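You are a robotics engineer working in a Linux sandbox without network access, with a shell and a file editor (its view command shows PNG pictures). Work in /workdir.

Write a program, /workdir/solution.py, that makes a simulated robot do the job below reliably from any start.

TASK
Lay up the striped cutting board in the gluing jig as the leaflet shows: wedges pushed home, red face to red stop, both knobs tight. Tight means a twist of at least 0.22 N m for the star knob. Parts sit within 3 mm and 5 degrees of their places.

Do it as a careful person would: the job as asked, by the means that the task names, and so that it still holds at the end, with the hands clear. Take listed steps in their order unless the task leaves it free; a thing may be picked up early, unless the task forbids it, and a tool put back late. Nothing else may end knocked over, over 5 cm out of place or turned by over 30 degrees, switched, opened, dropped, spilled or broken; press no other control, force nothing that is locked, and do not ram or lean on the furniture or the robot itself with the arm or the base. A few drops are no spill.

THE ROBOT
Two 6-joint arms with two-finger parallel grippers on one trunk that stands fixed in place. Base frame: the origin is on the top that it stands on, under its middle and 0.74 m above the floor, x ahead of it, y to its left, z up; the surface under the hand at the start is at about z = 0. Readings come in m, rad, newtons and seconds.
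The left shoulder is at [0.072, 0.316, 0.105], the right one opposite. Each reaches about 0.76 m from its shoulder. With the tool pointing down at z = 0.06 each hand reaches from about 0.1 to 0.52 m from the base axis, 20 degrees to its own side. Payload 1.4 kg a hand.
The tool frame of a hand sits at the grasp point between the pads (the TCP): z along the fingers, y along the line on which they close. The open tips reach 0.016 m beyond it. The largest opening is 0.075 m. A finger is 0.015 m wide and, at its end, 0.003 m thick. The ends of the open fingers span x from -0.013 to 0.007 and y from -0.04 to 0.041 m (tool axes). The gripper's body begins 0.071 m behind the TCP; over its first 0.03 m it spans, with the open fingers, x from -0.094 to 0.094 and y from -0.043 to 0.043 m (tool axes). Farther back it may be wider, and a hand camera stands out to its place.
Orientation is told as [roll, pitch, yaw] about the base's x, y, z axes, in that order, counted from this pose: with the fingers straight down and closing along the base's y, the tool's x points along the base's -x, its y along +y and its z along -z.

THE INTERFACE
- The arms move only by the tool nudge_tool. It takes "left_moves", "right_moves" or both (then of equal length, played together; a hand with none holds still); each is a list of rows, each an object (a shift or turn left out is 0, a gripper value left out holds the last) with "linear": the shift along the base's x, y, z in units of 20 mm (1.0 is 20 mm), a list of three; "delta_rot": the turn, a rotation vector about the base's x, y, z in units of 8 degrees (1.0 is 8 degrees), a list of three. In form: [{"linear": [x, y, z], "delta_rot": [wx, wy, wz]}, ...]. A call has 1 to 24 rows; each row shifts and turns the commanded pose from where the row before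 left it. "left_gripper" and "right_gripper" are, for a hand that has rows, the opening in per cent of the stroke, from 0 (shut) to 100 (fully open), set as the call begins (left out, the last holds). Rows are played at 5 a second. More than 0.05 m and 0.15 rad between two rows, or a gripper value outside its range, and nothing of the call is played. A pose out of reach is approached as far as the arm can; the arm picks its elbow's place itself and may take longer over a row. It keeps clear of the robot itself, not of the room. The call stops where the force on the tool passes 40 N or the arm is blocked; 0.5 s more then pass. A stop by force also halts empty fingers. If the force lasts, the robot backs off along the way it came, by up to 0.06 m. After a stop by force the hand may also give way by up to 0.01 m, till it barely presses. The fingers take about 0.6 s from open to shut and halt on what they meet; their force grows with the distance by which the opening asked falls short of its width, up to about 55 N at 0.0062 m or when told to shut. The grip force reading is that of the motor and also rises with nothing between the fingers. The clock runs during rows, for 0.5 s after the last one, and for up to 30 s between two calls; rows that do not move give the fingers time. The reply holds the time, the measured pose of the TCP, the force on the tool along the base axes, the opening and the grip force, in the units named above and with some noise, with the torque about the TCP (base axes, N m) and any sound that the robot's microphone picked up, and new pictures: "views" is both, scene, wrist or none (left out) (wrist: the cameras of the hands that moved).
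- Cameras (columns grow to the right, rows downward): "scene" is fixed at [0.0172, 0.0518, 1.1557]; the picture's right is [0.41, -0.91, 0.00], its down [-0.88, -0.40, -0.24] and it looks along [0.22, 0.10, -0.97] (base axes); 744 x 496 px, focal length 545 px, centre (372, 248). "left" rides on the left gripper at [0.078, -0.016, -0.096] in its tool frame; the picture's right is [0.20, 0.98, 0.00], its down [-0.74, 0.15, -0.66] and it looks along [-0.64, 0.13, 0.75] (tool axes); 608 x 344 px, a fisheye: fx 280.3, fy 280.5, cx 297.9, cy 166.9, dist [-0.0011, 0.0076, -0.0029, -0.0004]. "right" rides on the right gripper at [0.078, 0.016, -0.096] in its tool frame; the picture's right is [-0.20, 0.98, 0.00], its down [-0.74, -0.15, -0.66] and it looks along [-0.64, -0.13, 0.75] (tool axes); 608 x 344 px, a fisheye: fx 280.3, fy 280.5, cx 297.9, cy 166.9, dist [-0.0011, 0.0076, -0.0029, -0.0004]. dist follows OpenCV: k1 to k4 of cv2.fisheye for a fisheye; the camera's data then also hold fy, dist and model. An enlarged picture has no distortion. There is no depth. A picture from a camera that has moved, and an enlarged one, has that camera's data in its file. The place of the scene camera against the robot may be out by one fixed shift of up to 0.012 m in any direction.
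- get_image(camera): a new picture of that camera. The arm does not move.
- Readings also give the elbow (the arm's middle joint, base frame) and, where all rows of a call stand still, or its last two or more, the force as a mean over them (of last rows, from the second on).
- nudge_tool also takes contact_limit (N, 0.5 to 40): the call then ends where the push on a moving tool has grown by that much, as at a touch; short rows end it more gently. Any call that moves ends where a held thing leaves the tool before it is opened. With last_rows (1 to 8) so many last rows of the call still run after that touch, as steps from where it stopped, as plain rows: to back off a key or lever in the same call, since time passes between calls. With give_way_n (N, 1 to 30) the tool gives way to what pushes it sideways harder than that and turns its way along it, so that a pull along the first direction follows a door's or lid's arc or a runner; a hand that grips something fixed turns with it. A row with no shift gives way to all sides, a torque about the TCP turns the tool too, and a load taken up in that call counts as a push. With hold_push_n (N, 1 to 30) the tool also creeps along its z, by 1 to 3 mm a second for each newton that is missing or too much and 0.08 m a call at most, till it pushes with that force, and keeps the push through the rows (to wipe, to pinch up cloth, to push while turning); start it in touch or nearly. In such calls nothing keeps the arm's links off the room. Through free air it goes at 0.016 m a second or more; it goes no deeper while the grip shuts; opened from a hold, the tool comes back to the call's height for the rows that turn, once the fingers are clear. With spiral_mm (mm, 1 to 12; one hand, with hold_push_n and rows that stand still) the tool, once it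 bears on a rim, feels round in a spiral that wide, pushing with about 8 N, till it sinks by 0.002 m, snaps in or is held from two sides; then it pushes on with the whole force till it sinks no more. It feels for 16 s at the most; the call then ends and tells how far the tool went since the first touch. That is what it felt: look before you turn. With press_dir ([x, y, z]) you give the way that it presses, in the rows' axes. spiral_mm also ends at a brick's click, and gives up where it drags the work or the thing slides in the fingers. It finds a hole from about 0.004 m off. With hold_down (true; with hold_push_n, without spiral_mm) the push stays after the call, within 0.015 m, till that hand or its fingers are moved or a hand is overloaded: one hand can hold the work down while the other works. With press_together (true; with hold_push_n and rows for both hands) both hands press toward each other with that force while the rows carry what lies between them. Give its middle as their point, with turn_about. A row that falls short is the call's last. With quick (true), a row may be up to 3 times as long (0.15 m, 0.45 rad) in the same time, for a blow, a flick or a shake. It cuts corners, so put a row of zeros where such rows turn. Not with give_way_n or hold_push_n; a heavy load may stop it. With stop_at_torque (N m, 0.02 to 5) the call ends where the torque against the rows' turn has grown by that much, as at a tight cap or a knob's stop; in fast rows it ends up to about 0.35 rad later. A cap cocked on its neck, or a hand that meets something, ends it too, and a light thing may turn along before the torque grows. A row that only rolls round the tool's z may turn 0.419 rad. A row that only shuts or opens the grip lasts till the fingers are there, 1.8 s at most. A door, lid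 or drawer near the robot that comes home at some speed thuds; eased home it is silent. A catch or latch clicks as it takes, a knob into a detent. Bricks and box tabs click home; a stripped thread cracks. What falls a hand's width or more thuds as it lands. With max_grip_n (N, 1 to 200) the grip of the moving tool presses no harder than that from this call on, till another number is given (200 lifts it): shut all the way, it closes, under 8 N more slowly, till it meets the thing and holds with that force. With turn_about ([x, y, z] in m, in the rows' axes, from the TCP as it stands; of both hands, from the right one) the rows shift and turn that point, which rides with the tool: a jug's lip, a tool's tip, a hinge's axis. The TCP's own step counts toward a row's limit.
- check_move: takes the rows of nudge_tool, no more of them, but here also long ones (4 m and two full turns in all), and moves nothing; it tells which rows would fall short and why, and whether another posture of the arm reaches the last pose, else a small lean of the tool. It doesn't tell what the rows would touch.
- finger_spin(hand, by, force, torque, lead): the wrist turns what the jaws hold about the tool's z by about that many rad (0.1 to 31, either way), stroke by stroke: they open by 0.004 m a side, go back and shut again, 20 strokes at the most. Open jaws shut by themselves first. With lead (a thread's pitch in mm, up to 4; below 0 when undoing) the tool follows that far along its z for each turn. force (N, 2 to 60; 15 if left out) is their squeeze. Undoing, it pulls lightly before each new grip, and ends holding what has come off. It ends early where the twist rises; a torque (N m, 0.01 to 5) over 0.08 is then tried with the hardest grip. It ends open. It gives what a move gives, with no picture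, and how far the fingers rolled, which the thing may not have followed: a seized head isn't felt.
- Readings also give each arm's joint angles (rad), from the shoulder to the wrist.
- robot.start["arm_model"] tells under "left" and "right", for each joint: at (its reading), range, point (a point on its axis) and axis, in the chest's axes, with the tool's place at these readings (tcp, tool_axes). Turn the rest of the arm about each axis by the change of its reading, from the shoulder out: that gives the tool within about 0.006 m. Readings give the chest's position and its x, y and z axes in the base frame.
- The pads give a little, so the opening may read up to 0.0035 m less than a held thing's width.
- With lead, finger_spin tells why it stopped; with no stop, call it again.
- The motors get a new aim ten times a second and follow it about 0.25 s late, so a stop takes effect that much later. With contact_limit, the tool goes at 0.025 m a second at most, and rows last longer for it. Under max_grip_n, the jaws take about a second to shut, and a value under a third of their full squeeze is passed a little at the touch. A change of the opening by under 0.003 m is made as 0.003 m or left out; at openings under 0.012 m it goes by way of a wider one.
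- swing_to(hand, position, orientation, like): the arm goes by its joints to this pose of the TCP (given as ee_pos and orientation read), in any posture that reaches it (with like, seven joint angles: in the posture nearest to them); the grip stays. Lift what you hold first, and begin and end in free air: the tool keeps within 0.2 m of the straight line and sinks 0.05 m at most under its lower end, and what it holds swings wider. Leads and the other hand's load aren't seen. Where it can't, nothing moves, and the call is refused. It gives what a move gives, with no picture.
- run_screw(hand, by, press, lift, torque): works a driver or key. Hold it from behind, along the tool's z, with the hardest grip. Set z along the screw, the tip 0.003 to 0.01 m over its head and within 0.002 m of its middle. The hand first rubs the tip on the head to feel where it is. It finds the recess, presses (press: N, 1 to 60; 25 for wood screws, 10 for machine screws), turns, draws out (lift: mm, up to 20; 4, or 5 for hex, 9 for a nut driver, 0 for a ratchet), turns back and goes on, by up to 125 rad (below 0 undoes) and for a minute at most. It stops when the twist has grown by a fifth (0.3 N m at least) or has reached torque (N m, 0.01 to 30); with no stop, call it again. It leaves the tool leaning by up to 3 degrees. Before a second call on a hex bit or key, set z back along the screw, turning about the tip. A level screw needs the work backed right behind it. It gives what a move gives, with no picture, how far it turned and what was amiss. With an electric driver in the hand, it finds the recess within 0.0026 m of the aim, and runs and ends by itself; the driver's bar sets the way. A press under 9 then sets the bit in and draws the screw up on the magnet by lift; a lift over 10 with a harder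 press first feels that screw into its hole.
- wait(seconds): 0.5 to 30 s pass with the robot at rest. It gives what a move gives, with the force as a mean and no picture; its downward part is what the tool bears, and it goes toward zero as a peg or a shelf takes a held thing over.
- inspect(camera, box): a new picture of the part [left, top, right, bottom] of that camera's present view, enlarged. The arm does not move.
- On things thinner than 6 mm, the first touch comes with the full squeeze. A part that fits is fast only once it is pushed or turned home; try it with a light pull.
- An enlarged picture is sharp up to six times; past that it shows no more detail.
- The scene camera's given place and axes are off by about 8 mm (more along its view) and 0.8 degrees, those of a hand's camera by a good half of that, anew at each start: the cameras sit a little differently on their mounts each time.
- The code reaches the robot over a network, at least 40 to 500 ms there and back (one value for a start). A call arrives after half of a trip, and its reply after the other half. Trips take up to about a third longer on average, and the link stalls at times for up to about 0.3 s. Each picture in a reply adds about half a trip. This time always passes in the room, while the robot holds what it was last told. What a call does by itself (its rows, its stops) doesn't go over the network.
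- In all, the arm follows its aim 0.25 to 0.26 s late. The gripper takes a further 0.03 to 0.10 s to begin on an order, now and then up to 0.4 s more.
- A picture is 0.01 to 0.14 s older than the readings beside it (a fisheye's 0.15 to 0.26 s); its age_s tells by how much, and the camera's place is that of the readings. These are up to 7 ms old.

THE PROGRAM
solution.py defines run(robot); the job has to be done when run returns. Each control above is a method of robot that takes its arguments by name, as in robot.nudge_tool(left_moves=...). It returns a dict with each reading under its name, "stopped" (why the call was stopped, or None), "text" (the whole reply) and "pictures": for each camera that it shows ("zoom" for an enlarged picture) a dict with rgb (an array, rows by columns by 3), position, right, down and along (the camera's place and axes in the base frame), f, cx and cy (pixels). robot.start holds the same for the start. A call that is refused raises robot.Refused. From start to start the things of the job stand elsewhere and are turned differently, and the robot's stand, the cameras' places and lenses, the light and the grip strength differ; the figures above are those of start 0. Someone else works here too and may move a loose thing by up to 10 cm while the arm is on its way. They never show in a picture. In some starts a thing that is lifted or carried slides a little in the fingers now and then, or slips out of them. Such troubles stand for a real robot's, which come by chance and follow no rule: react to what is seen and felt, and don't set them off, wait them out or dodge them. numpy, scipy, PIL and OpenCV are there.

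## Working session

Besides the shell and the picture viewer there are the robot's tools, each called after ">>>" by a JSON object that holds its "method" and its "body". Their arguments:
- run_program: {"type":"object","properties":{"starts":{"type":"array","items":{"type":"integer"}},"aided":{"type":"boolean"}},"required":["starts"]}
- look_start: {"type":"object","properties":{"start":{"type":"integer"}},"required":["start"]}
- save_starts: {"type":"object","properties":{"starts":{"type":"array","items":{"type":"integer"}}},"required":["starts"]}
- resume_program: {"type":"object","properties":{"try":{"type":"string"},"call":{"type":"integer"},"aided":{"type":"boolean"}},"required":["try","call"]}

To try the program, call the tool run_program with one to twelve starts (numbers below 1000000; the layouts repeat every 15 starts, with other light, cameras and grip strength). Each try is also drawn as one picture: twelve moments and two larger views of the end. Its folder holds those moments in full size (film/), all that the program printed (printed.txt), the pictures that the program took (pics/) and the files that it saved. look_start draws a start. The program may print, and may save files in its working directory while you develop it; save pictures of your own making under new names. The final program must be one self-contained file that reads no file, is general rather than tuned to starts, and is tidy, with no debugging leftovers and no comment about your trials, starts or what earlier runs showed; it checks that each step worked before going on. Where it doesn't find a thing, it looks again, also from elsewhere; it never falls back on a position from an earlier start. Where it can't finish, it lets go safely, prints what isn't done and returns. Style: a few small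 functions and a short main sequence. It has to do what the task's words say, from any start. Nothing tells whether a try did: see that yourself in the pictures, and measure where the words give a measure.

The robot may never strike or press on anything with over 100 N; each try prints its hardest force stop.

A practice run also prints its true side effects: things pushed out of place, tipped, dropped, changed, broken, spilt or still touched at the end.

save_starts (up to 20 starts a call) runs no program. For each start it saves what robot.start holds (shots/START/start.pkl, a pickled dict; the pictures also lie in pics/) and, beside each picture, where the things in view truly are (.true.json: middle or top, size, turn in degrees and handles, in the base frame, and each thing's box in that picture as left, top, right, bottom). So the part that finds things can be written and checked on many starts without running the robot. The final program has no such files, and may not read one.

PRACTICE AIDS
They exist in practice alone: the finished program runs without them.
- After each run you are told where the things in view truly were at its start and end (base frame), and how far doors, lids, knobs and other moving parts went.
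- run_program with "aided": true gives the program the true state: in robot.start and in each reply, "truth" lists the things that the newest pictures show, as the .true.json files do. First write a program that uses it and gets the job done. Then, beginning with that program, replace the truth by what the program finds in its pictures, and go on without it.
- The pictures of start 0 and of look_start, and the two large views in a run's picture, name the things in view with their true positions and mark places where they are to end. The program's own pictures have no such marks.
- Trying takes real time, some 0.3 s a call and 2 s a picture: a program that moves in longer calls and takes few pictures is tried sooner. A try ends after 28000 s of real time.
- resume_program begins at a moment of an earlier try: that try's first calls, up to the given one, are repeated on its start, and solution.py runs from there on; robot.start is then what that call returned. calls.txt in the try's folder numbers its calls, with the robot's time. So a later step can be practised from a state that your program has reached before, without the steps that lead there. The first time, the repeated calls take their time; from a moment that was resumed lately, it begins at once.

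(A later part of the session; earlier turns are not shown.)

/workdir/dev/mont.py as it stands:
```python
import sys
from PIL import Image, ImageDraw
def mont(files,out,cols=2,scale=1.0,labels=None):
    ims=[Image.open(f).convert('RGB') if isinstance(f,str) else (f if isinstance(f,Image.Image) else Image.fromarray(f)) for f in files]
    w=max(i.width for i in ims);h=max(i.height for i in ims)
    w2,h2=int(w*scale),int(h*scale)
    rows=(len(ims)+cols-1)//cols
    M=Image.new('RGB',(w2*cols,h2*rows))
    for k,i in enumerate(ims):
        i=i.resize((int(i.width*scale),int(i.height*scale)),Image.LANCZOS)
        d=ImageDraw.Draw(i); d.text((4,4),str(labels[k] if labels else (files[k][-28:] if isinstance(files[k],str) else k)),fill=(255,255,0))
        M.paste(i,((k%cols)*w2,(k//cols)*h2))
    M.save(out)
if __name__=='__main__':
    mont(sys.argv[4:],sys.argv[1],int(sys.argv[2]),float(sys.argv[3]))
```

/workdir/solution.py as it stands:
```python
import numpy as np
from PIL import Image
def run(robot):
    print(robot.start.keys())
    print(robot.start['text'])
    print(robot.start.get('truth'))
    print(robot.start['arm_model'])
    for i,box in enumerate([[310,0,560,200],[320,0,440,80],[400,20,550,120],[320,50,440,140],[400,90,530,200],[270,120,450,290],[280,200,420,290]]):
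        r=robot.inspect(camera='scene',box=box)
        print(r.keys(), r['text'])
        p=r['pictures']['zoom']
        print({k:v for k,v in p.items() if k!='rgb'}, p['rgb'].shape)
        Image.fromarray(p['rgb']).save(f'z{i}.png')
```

```bash
cd /workdir; cat > dev/kin.py <<'E'
import numpy as np, cv2, pickle, json
from scipy.spatial.transform import Rotation
DOWN=np.diag([-1.,1,-1])
def rot(v): return Rotation.from_rotvec(v).as_matrix()
def rotvec(R): return Rotation.from_matrix(R).as_rotvec()
def rx(a): return rot([a,0,0])
def ry(a): return rot([0,a,0])
def rz(a): return rot([0,0,a])
def pose(R=np.eye(3),p=(0,0,0)):
    T=np.eye(4);T[:3,:3]=R;T[:3,3]=p;return T
inv=np.linalg.inv
BASE={'left':np.array([.06,.3,.105]),'right':np.array([.06,-.3,.105])}
LO=np.array([-2.58,-1.53,-1.535,-3.106,-1.535,-2.059]);HI=np.array([2.58,2.05,1.483,-.035,1.535,2.059])
def q_of(side,j):
    s=-1 if side=='left' else 1
    return np.array([s*j[0],j[1],j[3]-np.pi/2,j[4]-np.pi/2,-s*(j[5]-np.pi/2),-s*j[6]])
def chain(side,q):
    T=pose(rz(q[0]),BASE[side]);out=[T]
    for R,p in ((ry(q[1]),(.02,0,0)),(ry(q[2]),(0,0,.264)),(ry(q[3]),(.245,0,.06)),(rx(q[4]),(0,0,-.074)),(rz(q[5]),(0,0,0)),(DOWN,(-.044,0,-.1663))):
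        T=T@pose(R,p);out.append(T)
    return out
def fk(side,q): return chain(side,q)[-1]
def ik(side,T):
    R6=T[:3,:3]@DOWN;P=T[:3,3]-R6@[-.044,0,-.1663]-BASE[side]
    q0=np.arctan2(P[1],P[0])
    pitch,roll,yaw=Rotation.from_matrix(rz(-q0)@R6).as_euler('YXZ')
    r=np.hypot(P[0],P[1])-.02+.074*np.sin(pitch);z=P[2]+.074*np.cos(pitch)
    a,b=.264,np.hypot(.245,.06);d=np.hypot(r,z)
    c=(d*d-a*a-b*b)/(2*a*b)
    if abs(c)>1: return None
    e=np.arccos(c)
    q1=np.arctan2(r,z)-np.arctan2(b*np.sin(e),a+b*np.cos(e))
    q2=e-np.arctan2(.245,.06)
    return np.array([q0,q1,q2,pitch-q1-q2,roll,yaw])
def ok(q,m=0.): return q is not None and (q>=LO+m).all() and (q<=HI-m).all()
def read_pose(r,side):
    return pose(Rotation.from_euler('xyz',r[side+'_orientation']).as_matrix()@DOWN,r[side+'_ee_pos'])
E
cat > dev/exp_base.py <<'E'
LOG=[]
class Arm:
    def __init__(s,robot,side):
        s.robot=robot;s.side=side;s.r=robot.start;s.cmd=read_pose(s.r,side)
    def log(s,r,tag,**kw):
        d={k:v for k,v in r.items() if k not in('text',)};d['tag']=tag;d['side']=s.side;d['cmd']=s.cmd.copy();d.update(kw)
        if 'pictures' in d: d['pictures']={k:{a:(b if a!='rgb' else cv2.imencode('.png',b)[1]) for a,b in p.items()} for k,p in d['pictures'].items()}
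        LOG.append(d)
    def play(s,path,tag='',**kw):
        rows=[];T=s.cmd
        for U in path:
            rows.append({'linear':((U[:3,3]-T[:3,3])/.02).tolist(),'delta_rot':(rotvec(U[:3,:3]@T[:3,:3].T)/np.radians(8)).tolist()});T=U
        for i in range(0,len(rows),24):
            k=dict(kw)
            if i+24<len(rows): k.pop('views',None)
            s.r=s.robot.nudge_tool(**{s.side+'_moves':rows[i:i+24]},**k)
            if s.r['stopped']: print('STOP',s.r['stopped']);break
        s.cmd=T;s.log(s.r,tag)
        M=read_pose(s.r,s.side)
        print(tag,'t',s.r['time'],'err mm',np.round((M[:3,3]-T[:3,3])*1000,1),'deg',np.round(np.degrees(rotvec(M[:3,:3]@T[:3,:3].T)),2),'F',s.r[s.side+'_contact_force'],'M',s.r[s.side+'_moment'])
        return s.r
    def goq(s,q,tag='',rest=2,**kw):
        q0=ik(s.side,s.cmd);assert ok(q),q
        n=1
        while True:
            P=[fk(s.side,q0+(q-q0)*t) for t in np.linspace(0,1,n+1)]
            if all(np.linalg.norm(a[:3,3]-b[:3,3])<.04 and np.linalg.norm(rotvec(a[:3,:3]@b[:3,:3].T))<.14 for a,b in zip(P,P[1:])):break
            n+=1
        return s.play(P[1:]+[P[-1]]*rest,tag,**kw)
    def go(s,T,tag='',**kw): return s.goq(ik(s.side,T),tag,**kw)
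    def zoom(s,box,tag='',cam=None):
        r=s.robot.inspect(camera=cam or s.side,box=box);s.log(r,tag,box=box,reading={k:v for k,v in s.r.items() if k not in('pictures','text','truth')});return r
def save():
    pickle.dump(LOG,open('log.pkl','wb'))
def tool(p,yaw=0,pitch=0,roll=0):
    return pose(rz(np.radians(yaw))@ry(np.radians(pitch))@rx(np.radians(roll))@DOWN,p)
E
python3 - <<'E'
import sys;sys.path.insert(0,'dev')
from kin import *
exec(open('dev/exp_base.py').read())
np.set_printoptions(precision=4,suppress=True,linewidth=160)
st=pickle.load(open('shots/0/start.pkl','rb'))
for side in('left','right'):
    q=q_of(side,st[side+'_joint angles']);T=read_pose(st,side)
    print(q,ik(side,T),fk(side,q)[:3,3]-T[:3,3],rotvec(fk(side,q)[:3,:3]@T[:3,:3].T))
    p=st['pictures'][side];C=pose(np.c_[p['right'],p['down'],p['along']],p['position']);print(inv(T)@C)
for q in ([-.9,.0,-.1,-.1,.7,1.57],[-.9,.0,-.1,-.1,-.7,-1.57],[-.5,-.3,.3,-.1,-.7,-1.57],[-.5,-.3,.1,-.1,-.7,-1.57],[-.5,-.5,.5,-.1,0,0],[-.5,-.3,.3,-.1,-.8,-2.0]):
    T=fk('left',np.array(q));CT=inv(read_pose(st,'left'))@pose(np.c_[st['pictures']['left']['right'],st['pictures']['left']['down'],st['pictures']['left']['along']],st['pictures']['left']['position'])
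    C=T@CT;print(q,'tcp',T[:3,3],'cam',C[:3,3],'look',C[:3,2])
E
```

```text
[ 0.901   0.436  -0.1758 -0.2518  0.0092 -0.881 ] [ 0.9007  0.4366 -0.1767 -0.2494  0.0095 -0.8816] [ 0.0002  0.0003 -0.0001] [ 0.0014 -0.0015  0.0009]
[[ 0.2025 -0.7391 -0.6424  0.0788]
 [ 0.9793  0.1531  0.1327 -0.0171]
 [ 0.0003 -0.6559  0.7548 -0.096 ]
 [ 0.      0.      0.      1.    ]]
[ 0.009   0.45   -0.2848 -0.1428  0.0108 -0.014 ] [ 0.0079  0.4506 -0.2853 -0.1425  0.0113 -0.0129] [-0.      0.0003  0.0001] [-0.0005 -0.0004  0.    ]
[[-0.2042 -0.7396 -0.6414  0.0777]
 [ 0.979  -0.1522 -0.136   0.0164]
 [ 0.003  -0.6557  0.755  -0.0964]
 [ 0.      0.      0.      1.    ]]
[-0.9, 0.0, -0.1, -0.1, 0.7, 1.57] tcp [0.3061 0.1081 0.2282] cam [0.2181 0.0226 0.2538] look [ 0.7055  0.6838 -0.1864]
[-0.9, 0.0, -0.1, -0.1, -0.7, -1.57] tcp [0.191  0.0167 0.2282] cam [0.2734 0.1093 0.247 ] look [-0.6644 -0.7354 -0.1338]
[-0.5, -0.3, 0.3, -0.1, -0.7, -1.57] tcp [0.2089 0.1349 0.1888] cam [0.2505 0.2513 0.2096] look [-0.338  -0.9293 -0.1494]
[-0.5, -0.3, 0.1, -0.1, -0.7, -1.57] tcp [0.2336 0.1214 0.2454] cam [0.2719 0.2396 0.262 ] look [-0.3145 -0.9421 -0.1168]
[-0.5, -0.5, 0.5, -0.1, 0, 0] tcp [0.1641 0.2431 0.1532] cam [0.0787 0.2703 0.2408] look [ 0.6907 -0.2261 -0.6869]
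[-0.5, -0.3, 0.3, -0.1, -0.8, -2.0] tcp [0.2154 0.1109 0.2016] cam [0.2888 0.2118 0.2136] look [-0.5953 -0.7994 -0.0815]
```

```bash
cd /workdir; python3 - <<'E'
import sys;sys.path.insert(0,'dev')
from kin import *
exec(open('dev/exp_base.py').read())
np.set_printoptions(precision=4,suppress=True,linewidth=160)
for s in range(15):
  st=pickle.load(open(f'shots/{s}/start.pkl','rb'))
  for side in('left',):
    T=read_pose(st,side)
    p=st['pictures'][side];C=pose(np.c_[p['right'],p['down'],p['along']],p['position']);X=inv(T)@C;print(s,X[:3,3],X[:3,2],X[:3,0],p['f'],p['fy'],p['cx'],p['cy'],p['dist'],p['rgb'].shape)
CT=X
for q in ([-.9,.0,-.1,-.1,-.7,1.57],[-.9,.0,-.1,-.1,.7,-1.57],[-.5,-.3,.3,-.1,.7,-1.57],[-.5,-.3,.1,-.1,.7,-1.57],[-.5,-.3,-.1,-.1,.7,-1.57],[-.5,-.3,-.1,-.1,.7,-2.0],[-.5,-.3,-.3,-.1,.7,-2.0],[-.5,.2,-.6,-.1,.7,-2.0]):
    T=fk('left',np.array(q))
    C=T@CT;print(q,'tcp',T[:3,3],'cam',C[:3,3],'look',C[:3,2])
E
python3 dev/mont.py dev/m1.png 3 .8 shots/{1,2,3,5,7,11}/pics/000_left.png shots/{1,2,3,5,7,11}/pics/000_right.png
```

```text
0 [ 0.0788 -0.0171 -0.096 ] [-0.6424  0.1327  0.7548] [0.2025 0.9793 0.0003] 280.3 280.5 297.9 166.9 [-0.0011  0.0076 -0.0029 -0.0004] (344, 608, 3)
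1 [ 0.0776 -0.0174 -0.0959] [-0.6441  0.133   0.7533] [0.2025 0.9793 0.0002] 280.3 280.5 297.9 166.9 [-0.0011  0.0076 -0.0029 -0.0004] (344, 608, 3)
2 [ 0.0769 -0.0155 -0.0958] [-0.6448  0.1333  0.7527] [0.2029 0.9792 0.0004] 280.3 280.5 297.9 166.9 [-0.0011  0.0076 -0.0029 -0.0004] (344, 608, 3)
3 [ 0.0792 -0.0176 -0.0959] [-0.6441  0.1323  0.7533] [0.2027 0.9793 0.0013] 280.3 280.5 297.9 166.9 [-0.0011  0.0076 -0.0029 -0.0004] (344, 608, 3)
4 [ 0.0774 -0.0157 -0.0959] [-0.6436  0.1347  0.7534] [ 0.2036  0.9791 -0.0012] 280.3 280.5 297.9 166.9 [-0.0011  0.0076 -0.0029 -0.0004] (344, 608, 3)
5 [ 0.079  -0.0169 -0.0959] [-0.643   0.1327  0.7541] [ 0.2015  0.9795 -0.0006] 280.3 280.5 297.9 166.9 [-0.0011  0.0076 -0.0029 -0.0004] (344, 608, 3)
6 [ 0.0794 -0.0152 -0.0958] [-0.6431  0.1334  0.7541] [0.2037 0.979  0.0004] 280.3 280.5 297.9 166.9 [-0.0011  0.0076 -0.0029 -0.0004] (344, 608, 3)
7 [ 0.0782 -0.0177 -0.0957] [-0.6438  0.1339  0.7534] [ 0.2035  0.9791 -0.0002] 280.3 280.5 297.9 166.9 [-0.0011  0.0076 -0.0029 -0.0004] (344, 608, 3)
8 [ 0.0784 -0.0148 -0.0959] [-0.6425  0.1327  0.7546] [ 0.2024  0.9793 -0.0001] 280.3 280.5 297.9 166.9 [-0.0011  0.0076 -0.0029 -0.0004] (344, 608, 3)
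9 [ 0.0779 -0.0153 -0.0961] [-0.6429  0.1331  0.7544] [0.2031 0.9791 0.0002] 280.3 280.5 297.9 166.9 [-0.0011  0.0076 -0.0029 -0.0004] (344, 608, 3)
10 [ 0.0778 -0.0149 -0.0963] [-0.6422  0.1334  0.7549] [0.2043 0.9789 0.0007] 280.3 280.5 297.9 166.9 [-0.0011  0.0076 -0.0029 -0.0004] (344, 608, 3)
11 [ 0.0784 -0.0179 -0.0957] [-0.644   0.1331  0.7535] [0.2034 0.9791 0.0009] 280.3 280.5 297.9 166.9 [-0.0011  0.0076 -0.0029 -0.0004] (344, 608, 3)
12 [ 0.0794 -0.0169 -0.0959] [-0.6428  0.1328  0.7544] [ 0.2014  0.9796 -0.0009] 280.3 280.5 297.9 166.9 [-0.0011  0.0076 -0.0029 -0.0004] (344, 608, 3)
13 [ 0.0791 -0.0163 -0.0958] [-0.6428  0.1346  0.7541] [ 0.2037  0.9791 -0.0011] 280.3 280.5 297.9 166.9 [-0.0011  0.0076 -0.0029 -0.0004] (344, 608, 3)
14 [ 0.0786 -0.0154 -0.0962] [-0.6415  0.135   0.7551] [ 0.2028  0.9793 -0.0027] 280.3 280.5 297.9 166.9 [-0.0011  0.0076 -0.0029 -0.0004] (344, 608, 3)
[-0.9, 0.0, -0.1, -0.1, -0.7, 1.57] tcp [ 0.1313 -0.0163  0.2838] cam [ 0.1267 -0.0076  0.4086] look [ 0.0438 -0.0483 -0.9979]
[-0.9, 0.0, -0.1, -0.1, 0.7, -1.57] tcp [0.3518 0.1587 0.2838] cam [0.3257 0.1887 0.4024] look [ 0.2017 -0.2608 -0.9441]
[-0.5, -0.3, 0.3, -0.1, 0.7, -1.57] tcp [0.3067 0.3257 0.2452] cam [0.2815 0.3373 0.3673] look [ 0.2031 -0.1157 -0.9723]
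[-0.5, -0.3, 0.1, -0.1, 0.7, -1.57] tcp [0.3216 0.3175 0.2995] cam [0.2756 0.3405 0.4137] look [ 0.3686 -0.206  -0.9065]
[-0.5, -0.3, -0.1, -0.1, 0.7, -1.57] tcp [0.3268 0.3147 0.3562] cam [0.2618 0.3481 0.4578] look [ 0.5192 -0.2883 -0.8045]
[-0.5, -0.3, -0.1, -0.1, 0.7, -2.0] tcp [0.3406 0.3037 0.3627] cam [0.3018 0.3221 0.4803] look [ 0.304  -0.1691 -0.9375]
[-0.5, -0.3, -0.3, -0.1, 0.7, -2.0] tcp [0.3343 0.3071 0.4227] cam [0.2758 0.3363 0.5294] look [ 0.4613 -0.2551 -0.8498]
[-0.5, 0.2, -0.6, -0.1, 0.7, -2.0] tcp [0.4551 0.2411 0.3692] cam [0.4163 0.2596 0.4868] look [ 0.304  -0.1691 -0.9375]
```

View /workdir/dev/m1.png

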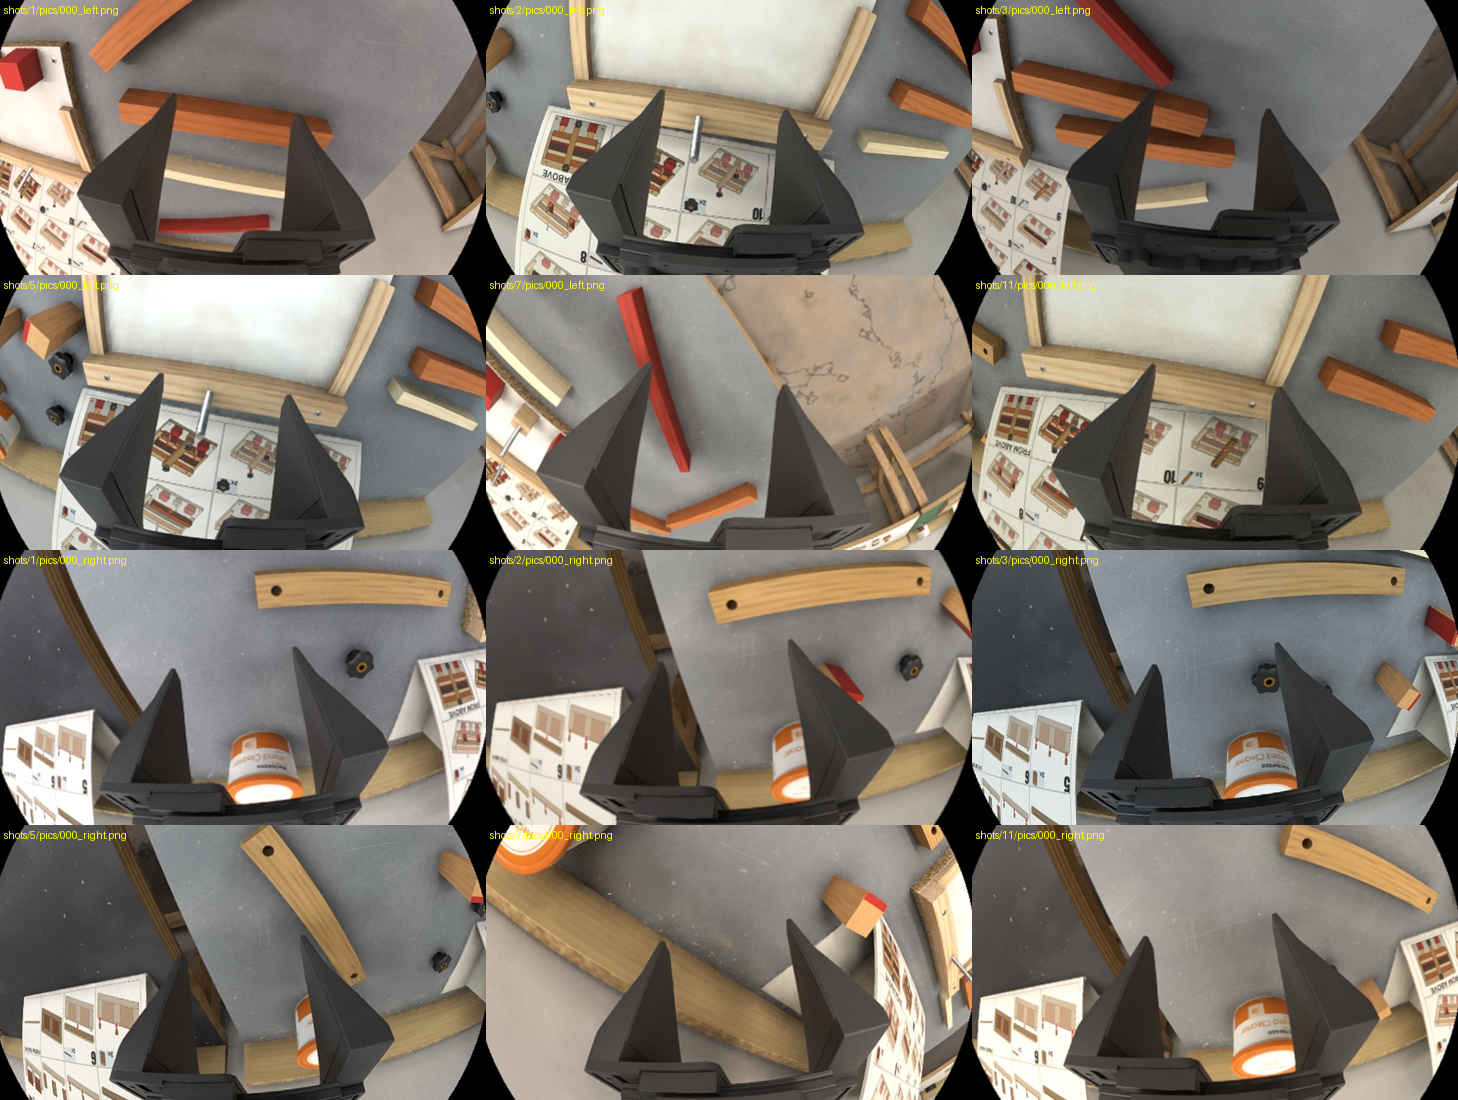

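```bash
cd /workdir; cat > dev/e1.py <<'E'
def run(robot):
    L=Arm(robot,'left');R=Arm(robot,'right')
    L.log(robot.start,'start')
    L.play([L.cmd]*3,'still')
    L.play([L.cmd]*3,'still')
    for a in (1.3,.7,.1,-.5):
        L.goq(np.array([a,-.1,-.1,-.1,.7,-1.9]),f'survey{a}',views='wrist')
    L.goq(np.array([-.2,-.1,-.1,-.1,.7,-1.9]),'surveyj',views='wrist')
    L.zoom([150,0,450,200],'z')
    L.zoom([0,0,608,344],'z')
    for i,(p,y,pi,ro) in enumerate([((.33,.21,.15),0,0,0),((.25,.21,.13),0,0,0),((.33,.21,.15),90,0,0),((.33,.21,.15),-90,0,0),((.33,.15,.14),-90,0,0),((.33,.27,.14),90,0,0),((.3,.21,.14),0,15,0)]):
        L.go(tool(p,y,pi,ro),f'jig{i}',views='wrist')
    for a in (-.3,.3,.9):
        R.goq(np.array([a,-.1,-.1,-.1,-.7,1.9]),f'rsurvey{a}',views='wrist') if a<.8 else L.goq(np.array([1.3,-.1,-.1,-.1,.7,-1.9]),'park')
    R.goq(np.array([.9,-.1,-.1,-.1,-.7,1.9]),'rsurvey.9',views='wrist')
    print(R.r['text'])
    save()
E
cat dev/kin.py dev/exp_base.py dev/e1.py > solution.py
```

```text
(no output)
```

>>> {"method": "run_program", "body": {"starts": [0], "aided": true}}

```text
start 0: the program crashed; ended at 39 s after 17 calls; force stops 0; side effects: none; picture: runs/003_start0/film.png
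truly, at the start (base frame, m): cherry strip middle [0.308, 0.511, 0.015], turned -74.0 degrees; maple strip middle [0.231, -0.075, 0.015], turned 96.0 degrees; walnut strip middle [0.142, 0.052, 0.015], turned -89.0 degrees; padauk strip middle [0.232, 0.544, 0.015], turned -91.0 degrees; maple strip middle [0.521, 0.519, 0.015], turned 179.0 degrees; cherry strip middle [0.188, 0.405, 0.015], turned 88.0 degrees; wedge middle [0.453, -0.183, 0.033], turned -151.0 degrees; wedge middle [0.409, -0.042, 0.033], turned 90.0 degrees; oak caul middle [0.334, -0.06, 0.013], turned 0.0 degrees; star knob middle [0.387, -0.244, 0.012], turned 105.0 degrees; star knob middle [0.495, -0.294, 0.012], turned -11.0 degrees; lid middle [0.637, -0.26, 0.088], turned -90.0 degrees; hand cleaner tub middle [0.637, -0.26, 0.045], turned -90.0 degrees
truly, at the end (base frame, m): cherry strip middle [0.308, 0.511, 0.015], turned -74.0 degrees; maple strip middle [0.231, -0.075, 0.015], turned 96.0 degrees; walnut strip middle [0.142, 0.052, 0.015], turned -89.0 degrees; padauk strip middle [0.232, 0.544, 0.015], turned -91.0 degrees; maple strip middle [0.521, 0.519, 0.015], turned 179.0 degrees; cherry strip middle [0.188, 0.405, 0.015], turned 88.0 degrees; wedge middle [0.453, -0.183, 0.033], turned -151.0 degrees; wedge middle [0.409, -0.042, 0.033], turned 90.0 degrees; oak caul middle [0.334, -0.06, 0.013], turned 0.0 degrees; star knob middle [0.387, -0.244, 0.012], turned 105.0 degrees; star knob middle [0.495, -0.294, 0.012], turned -11.0 degrees; lid middle [0.637, -0.26, 0.088], turned -90.0 degrees; hand cleaner tub middle [0.637, -0.26, 0.045], turned -90.0 degrees; leaflet middle [0.594, 0.2, 0.133], turned -95.0 degrees
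still t 1.3 err mm [-0.2  0.3 -0.1] deg [ 0.11  0.   -0.  ] F [0.1, -0.8, -0.5] M [0.03, -0.02, -0.02]
still t 2.5 err mm [-0.2  0.3 -0.1] deg [ 0.11  0.   -0.  ] F [0.3, 0.6, -0.8] M [0.0, 0.0, -0.01]
survey1.3 t 5.4 err mm [ 5.9  3.5 -0.6] deg [ 0.71 -1.28 -0.29] F [1.5, 1.6, 1.5] M [0.06, -0.12, -0.01]
survey0.7 t 7.6 err mm [-1.8 -0.2 -4.3] deg [-0.83 -0.39  0.23] F [1.9, 2.2, 3.2] M [-0.1, 0.04, 0.06]
survey0.1 t 9.7 err mm [-3.4  0.8 -5.5] deg [-1.05  0.46  0.39] F [-1.4, -0.4, -0.4] M [-0.06, 0.03, -0.01]
survey-0.5 t 11.9 err mm [-0.8 -1.1 -4.5] deg [-0.7   1.05  0.16] F [3.1, -1.9, 2.6] M [-0.07, 0.01, -0.01]
surveyj t 13.7 err mm [-0.5 -4.5 -4.2] deg [-0.38  0.89 -0.94] F [-1.4, 0.1, -3.1] M [-0.05, 0.01, -0.06]
jig0 t 18.6 err mm [-2.5  4.   2.9] deg [ 0.4  -0.52 -0.28] F [-3.4, 1.3, -0.6] M [0.05, 0.01, -0.04]
jig1 t 20.4 err mm [-0.1  2.6 -0.9] deg [ 0.63  0.63 -0.23] F [3.3, 0.1, 2.5] M [0.05, 0.04, 0.0]
jig2 t 23.9 err mm [-3.9  0.1 -1.2] deg [ 0.46 -0.12 -0.91] F [-4.8, 0.2, -2.1] M [0.04, -0.04, -0.04]
jig3 t 30.4 err mm [-1.6  5.   0.1] deg [ 0.   -0.34  1.02] F [-4.4, 3.1, -2.9] M [0.03, -0.06, 0.05]
jig4 t 32.0 err mm [-2.   5.5  1.1] deg [ 0.06  0.17 -0.7 ] F [-3.9, 2.6, -2.7] M [0.01, 0.0, -0.07]
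jig5 t 38.4 err mm [-1.6  0.5 -1.6] deg [ 0.41  0.8  -0.9 ] F [3.6, -0.3, 1.2] M [0.0, 0.01, -0.01]
Traceback (most recent call last):
  File "solution.py", line 85, in run
    L.go(tool(p,y,pi,ro),f'jig{i}',views='wrist')
    ~~~~^^^^^^^^^^^^^^^^^^^^^^^^^^^^^^^^^^^^^^^^^
  File "solution.py", line 67, in go
    def go(s,T,tag='',**kw): return s.goq(ik(s.side,T),tag,**kw)
                                    ~~~~~^^^^^^^^^^^^^^^^^^^^^^^
  File "solution.py", line 60, in goq
    q0=ik(s.side,s.cmd);assert ok(q),q
                               ~~^^^
AssertionError: [-0.26972466  0.32413632 -0.10633489  0.03493734 -0.06902128  0.26095233]
```

```bash
cd /workdir; ls runs/003_start0/pics | grep png | tr '\n' ' '; python3 dev/mont.py dev/m1.png 3 .9 $(ls runs/003_start0/pics/*.png | tail -n +4)
```

```text
000_left.png 000_right.png 000_scene.png 003_left.png 005_left.png 006_left.png 007_left.png 009_left.png 010_zoom.png 011_zoom.png 012_left.png 014_left.png 015_left.png 019_left.png 020_left.png 023_left.png 
```

View /workdir/dev/m1.png

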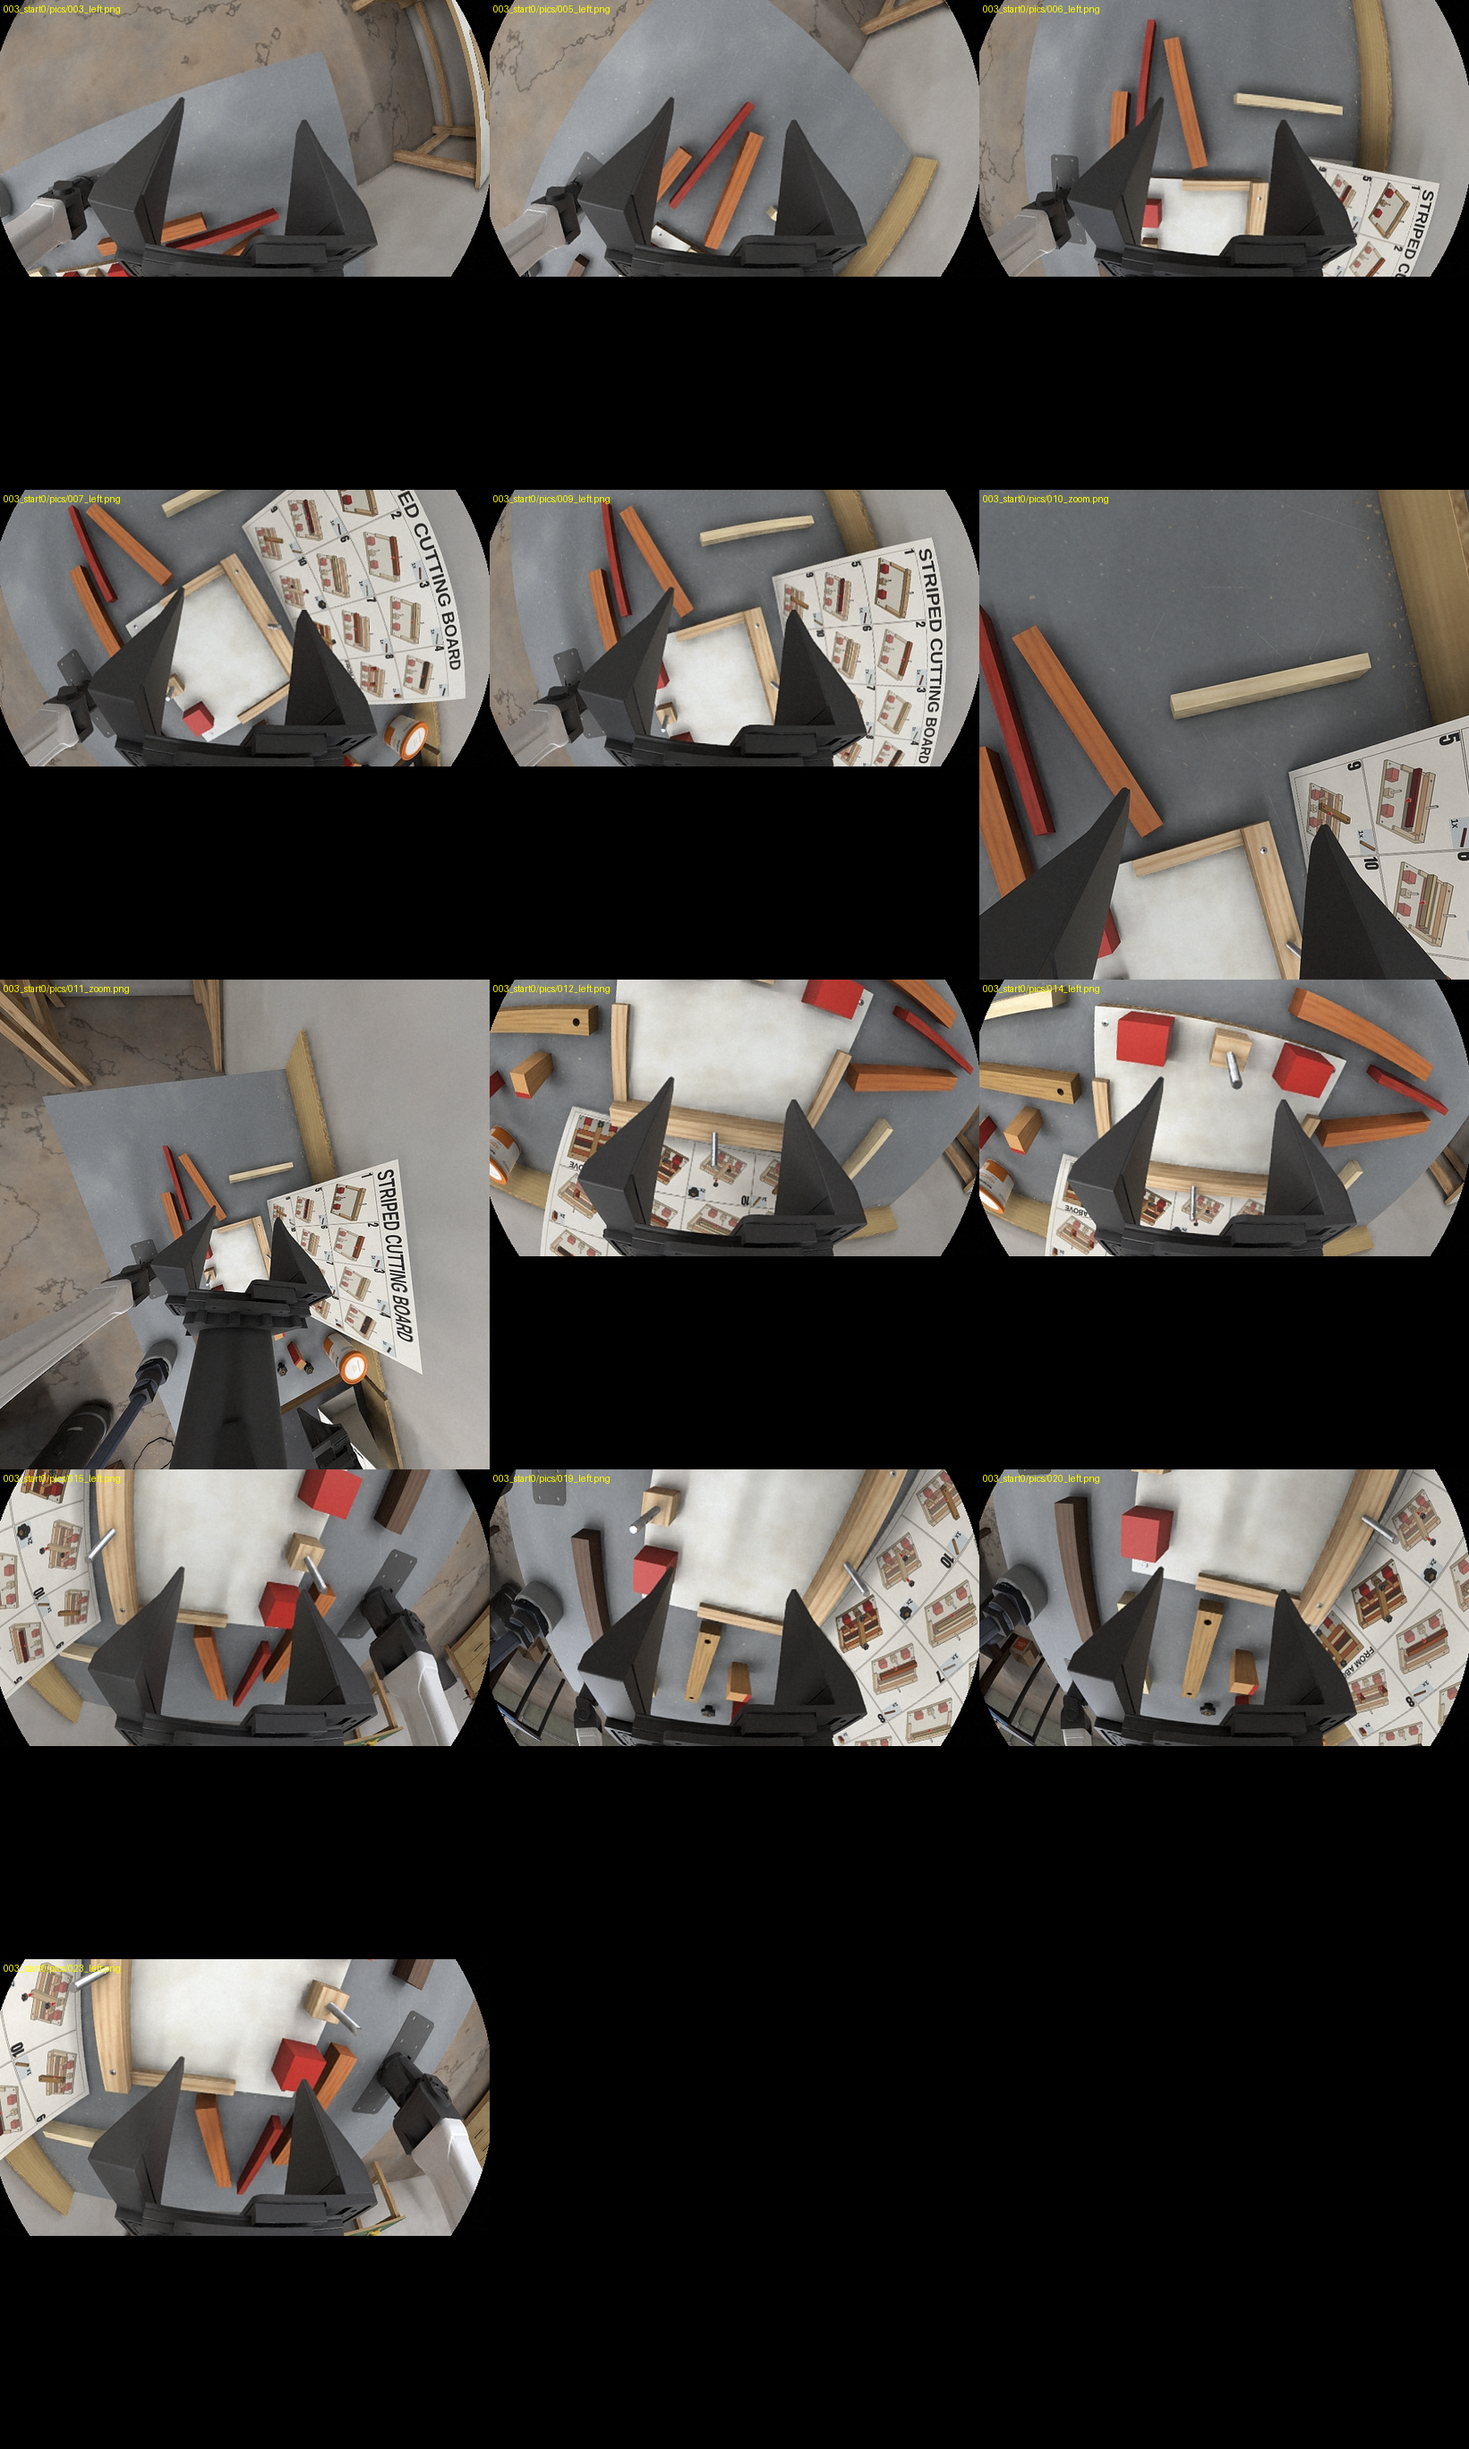

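```bash
cd /workdir; cat > dev/e2.py <<'E'
def run(robot):
    L=Arm(robot,'left');R=Arm(robot,'right')
    L.log(robot.start,'start')
    L.goq(np.array([1.3,-.1,-.1,-.1,.7,-1.9]),'park')
    R.goq(np.array([-.6,-.1,-.1,-.1,-.7,1.9]),'park',views='scene')
    p=robot.start['pictures']['scene']
    def px(P):
        d=np.array(P)-p['position'];z=d@p['along'];return np.array([p['cx']+p['f']*(d@p['right'])/z,p['cy']+p['f']*(d@p['down'])/z]),p['f']/z
    def z(P,r,tag):
        c,s=px(P);b=[c[0]-r*s,c[1]-r*s/1.5,c[0]+r*s,c[1]+r*s/1.5]
        b=[int(np.clip(v,0,m)) for v,m in zip(b,(744,496,744,496))]
        if b[2]-b[0]>10 and b[3]-b[1]>10: L.zoom(b,tag,'scene')
    z([.36,.23,.03],.22,'jig')
    z([.27,.23,.03],.12,'near')
    for t in R.r['truth']:
        if t['name'] in('wedge','star knob'): z(t['centre'],.07,t['name'])
    save()
E
cat dev/kin.py dev/exp_base.py dev/e2.py > solution.py
```

```text
(no output)
```

>>> {"method": "run_program", "body": {"starts": [14,4,8], "aided": true}}

```text
start 14: the program ran to its end; ended at 11 s after 8 calls; force stops 0; side effects: none; picture: runs/004_start14/film.png
truly, at the start (base frame, m): cherry strip middle [0.377, 0.558, 0.015], turned -85.0 degrees; maple strip middle [0.237, -0.07, 0.015], turned -91.0 degrees; walnut strip middle [0.281, -0.053, 0.015], turned -91.0 degrees; padauk strip middle [0.141, 0.367, 0.015], turned 83.0 degrees; maple strip middle [0.444, 0.544, 0.015], turned -85.0 degrees; cherry strip middle [0.291, 0.562, 0.015], turned -92.0 degrees; wedge middle [0.184, 0.114, 0.033], turned -154.0 degrees; wedge middle [0.539, -0.09, 0.033], turned -137.0 degrees; oak caul middle [0.501, -0.008, 0.013], turned -98.0 degrees; star knob middle [0.167, 0.042, 0.012], turned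 -45.0 degrees; star knob middle [0.374, -0.146, 0.012], turned -131.0 degrees; lid middle [0.637, -0.26, 0.088], turned -90.0 degrees; hand cleaner tub middle [0.637, -0.26, 0.045], turned -90.0 degrees
truly, at the end (base frame, m): cherry strip middle [0.377, 0.558, 0.015], turned -85.0 degrees; maple strip middle [0.237, -0.07, 0.015], turned -91.0 degrees; walnut strip middle [0.281, -0.053, 0.015], turned -91.0 degrees; padauk strip middle [0.141, 0.367, 0.015], turned 83.0 degrees; maple strip middle [0.444, 0.544, 0.015], turned -85.0 degrees; cherry strip middle [0.291, 0.562, 0.015], turned -92.0 degrees; wedge middle [0.184, 0.114, 0.033], turned -154.0 degrees; oak caul middle [0.501, -0.008, 0.013], turned -98.0 degrees; star knob middle [0.167, 0.042, 0.012], turned -45.0 degrees; star knob middle [0.374, -0.146, 0.012], turned -131.0 degrees; narrow rail middle [0.172, -0.691, 0.01], turned -89.0 degrees; wide rail middle [0.172, -0.774, 0.01], turned -91.0 degrees; narrow rail middle [0.172, -0.862, 0.01], turned -88.0 degrees; leaflet middle [0.586, -0.72, 0.133], turned -90.0 degrees
park t 3.0 err mm [ 4.9  3.1 -0.8] deg [ 0.67 -1.38  0.11] F [1.7, 2.3, 2.4] M [0.02, -0.09, 0.0]
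park t 6.6 err mm [ 7.   0.5 -0.8] deg [ 0.28 -1.96 -0.21] F [3.6, -0.5, 3.2] M [0.03, -0.13, -0.04]

start 4: the program ran to its end; ended at 9 s after 8 calls; force stops 0; side effects: none; picture: runs/004_start4/film.png
truly, at the start (base frame, m): cherry strip middle [0.367, 0.565, 0.015], turned -92.0 degrees; maple strip middle [0.192, 0.163, 0.015], turned -79.0 degrees; walnut strip middle [0.296, -0.09, 0.015], turned -82.0 degrees; padauk strip middle [0.16, 0.568, 0.015], turned -94.0 degrees; maple strip middle [0.529, 0.513, 0.015], turned 48.0 degrees; cherry strip middle [0.303, 0.519, 0.015], turned -90.0 degrees; wedge middle [0.347, -0.252, 0.033], turned 149.0 degrees; wedge middle [0.53, -0.106, 0.033], turned 88.0 degrees; oak caul middle [0.372, -0.067, 0.013], turned 2.0 degrees; star knob middle [0.126, -0.005, 0.012], turned -83.0 degrees; star knob middle [0.184, -0.159, 0.012], turned -136.0 degrees; lid middle [0.637, -0.26, 0.088], turned -90.0 degrees; hand cleaner tub middle [0.637, -0.26, 0.045], turned -90.0 degrees
truly, at the end (base frame, m): cherry strip middle [0.367, 0.565, 0.015], turned -92.0 degrees; maple strip middle [0.192, 0.163, 0.015], turned -79.0 degrees; walnut strip middle [0.296, -0.09, 0.015], turned -82.0 degrees; padauk strip middle [0.16, 0.568, 0.015], turned -94.0 degrees; maple strip middle [0.529, 0.513, 0.015], turned 48.0 degrees; cherry strip middle [0.303, 0.519, 0.015], turned -90.0 degrees; wedge middle [0.347, -0.252, 0.033], turned 149.0 degrees; wedge middle [0.53, -0.106, 0.033], turned 88.0 degrees; oak caul middle [0.372, -0.067, 0.013], turned 2.0 degrees; star knob middle [0.126, -0.005, 0.012], turned -83.0 degrees; star knob middle [0.184, -0.159, 0.012], turned -136.0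 degrees; narrow rail middle [0.172, -0.691, 0.01], turned -89.0 degrees; wide rail middle [0.172, -0.774, 0.01], turned -91.0 degrees; narrow rail middle [0.172, -0.862, 0.01], turned -88.0 degrees; leaflet middle [0.586, -0.72, 0.133], turned -90.0 degrees
park t 2.7 err mm [  3.1   1.6 -10. ] deg [-0.72 -1.3  -0.05] F [0.3, -0.8, -3.5] M [0.03, -0.1, 0.02]
park t 6.1 err mm [ 6.4  0.8 -0.1] deg [ 0.6  -1.69 -0.04] F [2.8, -1.0, 3.2] M [0.04, -0.1, -0.06]

start 8: the program ran to its end; ended at 9 s after 8 calls; force stops 0; side effects: none; picture: runs/004_start8/film.png
truly, at the start (base frame, m): cherry strip middle [0.378, 0.58, 0.015], turned -63.0 degrees; maple strip middle [0.113, 0.032, 0.015], turned -71.0 degrees; walnut strip middle [0.282, -0.069, 0.015], turned -100.0 degrees; padauk strip middle [0.218, 0.558, 0.015], turned -101.0 degrees; maple strip middle [0.502, 0.677, 0.015], turned -88.0 degrees; cherry strip middle [0.079, 0.539, 0.015], turned -119.0 degrees; wedge middle [0.459, 0.056, 0.033], turned 29.0 degrees; wedge middle [0.488, 0.252, 0.033], turned -163.0 degrees; oak caul middle [0.367, -0.046, 0.013], turned 4.0 degrees; star knob middle [0.571, -0.042, 0.012], turned 89.0 degrees; star knob middle [0.503, -0.154, 0.012], turned -81.0 degrees; leaflet middle [0.621, 0.28, 0.133], turned -90.0 degrees; lid middle [0.637, -0.21, 0.088], turned -90.0 degrees; hand cleaner tub middle [0.637, -0.21, 0.045], turned -90.0 degrees; leaflet middle [0.586, -0.67, 0.133], turned -90.0 degrees; narrow rail middle [0.172, -0.641, 0.01], turned -89.0 degrees
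truly, at the end (base frame, m): cherry strip middle [0.378, 0.58, 0.015], turned -63.0 degrees; maple strip middle [0.113, 0.032, 0.015], turned -71.0 degrees; walnut strip middle [0.282, -0.069, 0.015], turned -100.0 degrees; padauk strip middle [0.218, 0.558, 0.015], turned -101.0 degrees; maple strip middle [0.502, 0.677, 0.015], turned -88.0 degrees; cherry strip middle [0.079, 0.539, 0.015], turned -119.0 degrees; wedge middle [0.459, 0.056, 0.033], turned 29.0 degrees; wedge middle [0.488, 0.252, 0.033], turned -163.0 degrees; oak caul middle [0.367, -0.046, 0.013], turned 4.0 degrees; star knob middle [0.571, -0.042, 0.012], turned 89.0 degrees; star knob middle [0.503, -0.154, 0.012], turned -81.0 degrees; narrow rail middle [0.172, -0.641, 0.01], turned -89.0 degrees; wide rail middle [0.172, -0.724, 0.01], turned -91.0 degrees; narrow rail middle [0.172, -0.812, 0.01], turned -88.0 degrees; leaflet middle [0.586, -0.67, 0.133], turned -90.0 degrees
park t 4.5 err mm [ 2.6  2.8 -0.3] deg [ 0.91 -1.37  0.15] F [1.9, 2.7, 2.2] M [0.05, -0.14, -0.03]
park t 7.7 err mm [8.2 0.5 1.7] deg [ 0.31 -1.5  -0.02] F [3.0, 0.1, 1.3] M [0.0, -0.13, 0.0]
```

```bash
cd /workdir; ls runs/*/pics/*zoom.png | tail -18
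```

```text
runs/004_start14/pics/003_zoom.png
runs/004_start14/pics/004_zoom.png
runs/004_start14/pics/005_zoom.png
runs/004_start14/pics/006_zoom.png
runs/004_start14/pics/007_zoom.png
runs/004_start14/pics/008_zoom.png
runs/004_start4/pics/003_zoom.png
runs/004_start4/pics/004_zoom.png
runs/004_start4/pics/005_zoom.png
runs/004_start4/pics/006_zoom.png
runs/004_start4/pics/007_zoom.png
runs/004_start4/pics/008_zoom.png
runs/004_start8/pics/003_zoom.png
runs/004_start8/pics/004_zoom.png
runs/004_start8/pics/005_zoom.png
runs/004_start8/pics/006_zoom.png
runs/004_start8/pics/007_zoom.png
runs/004_start8/pics/008_zoom.png
```

```bash
cd /workdir; python3 dev/mont.py dev/m1.png 2 1 runs/004_start14/pics/00{3,4,5,7}_zoom.png runs/004_start8/pics/00{3,4}_zoom.png
```

```text
(no output)
```

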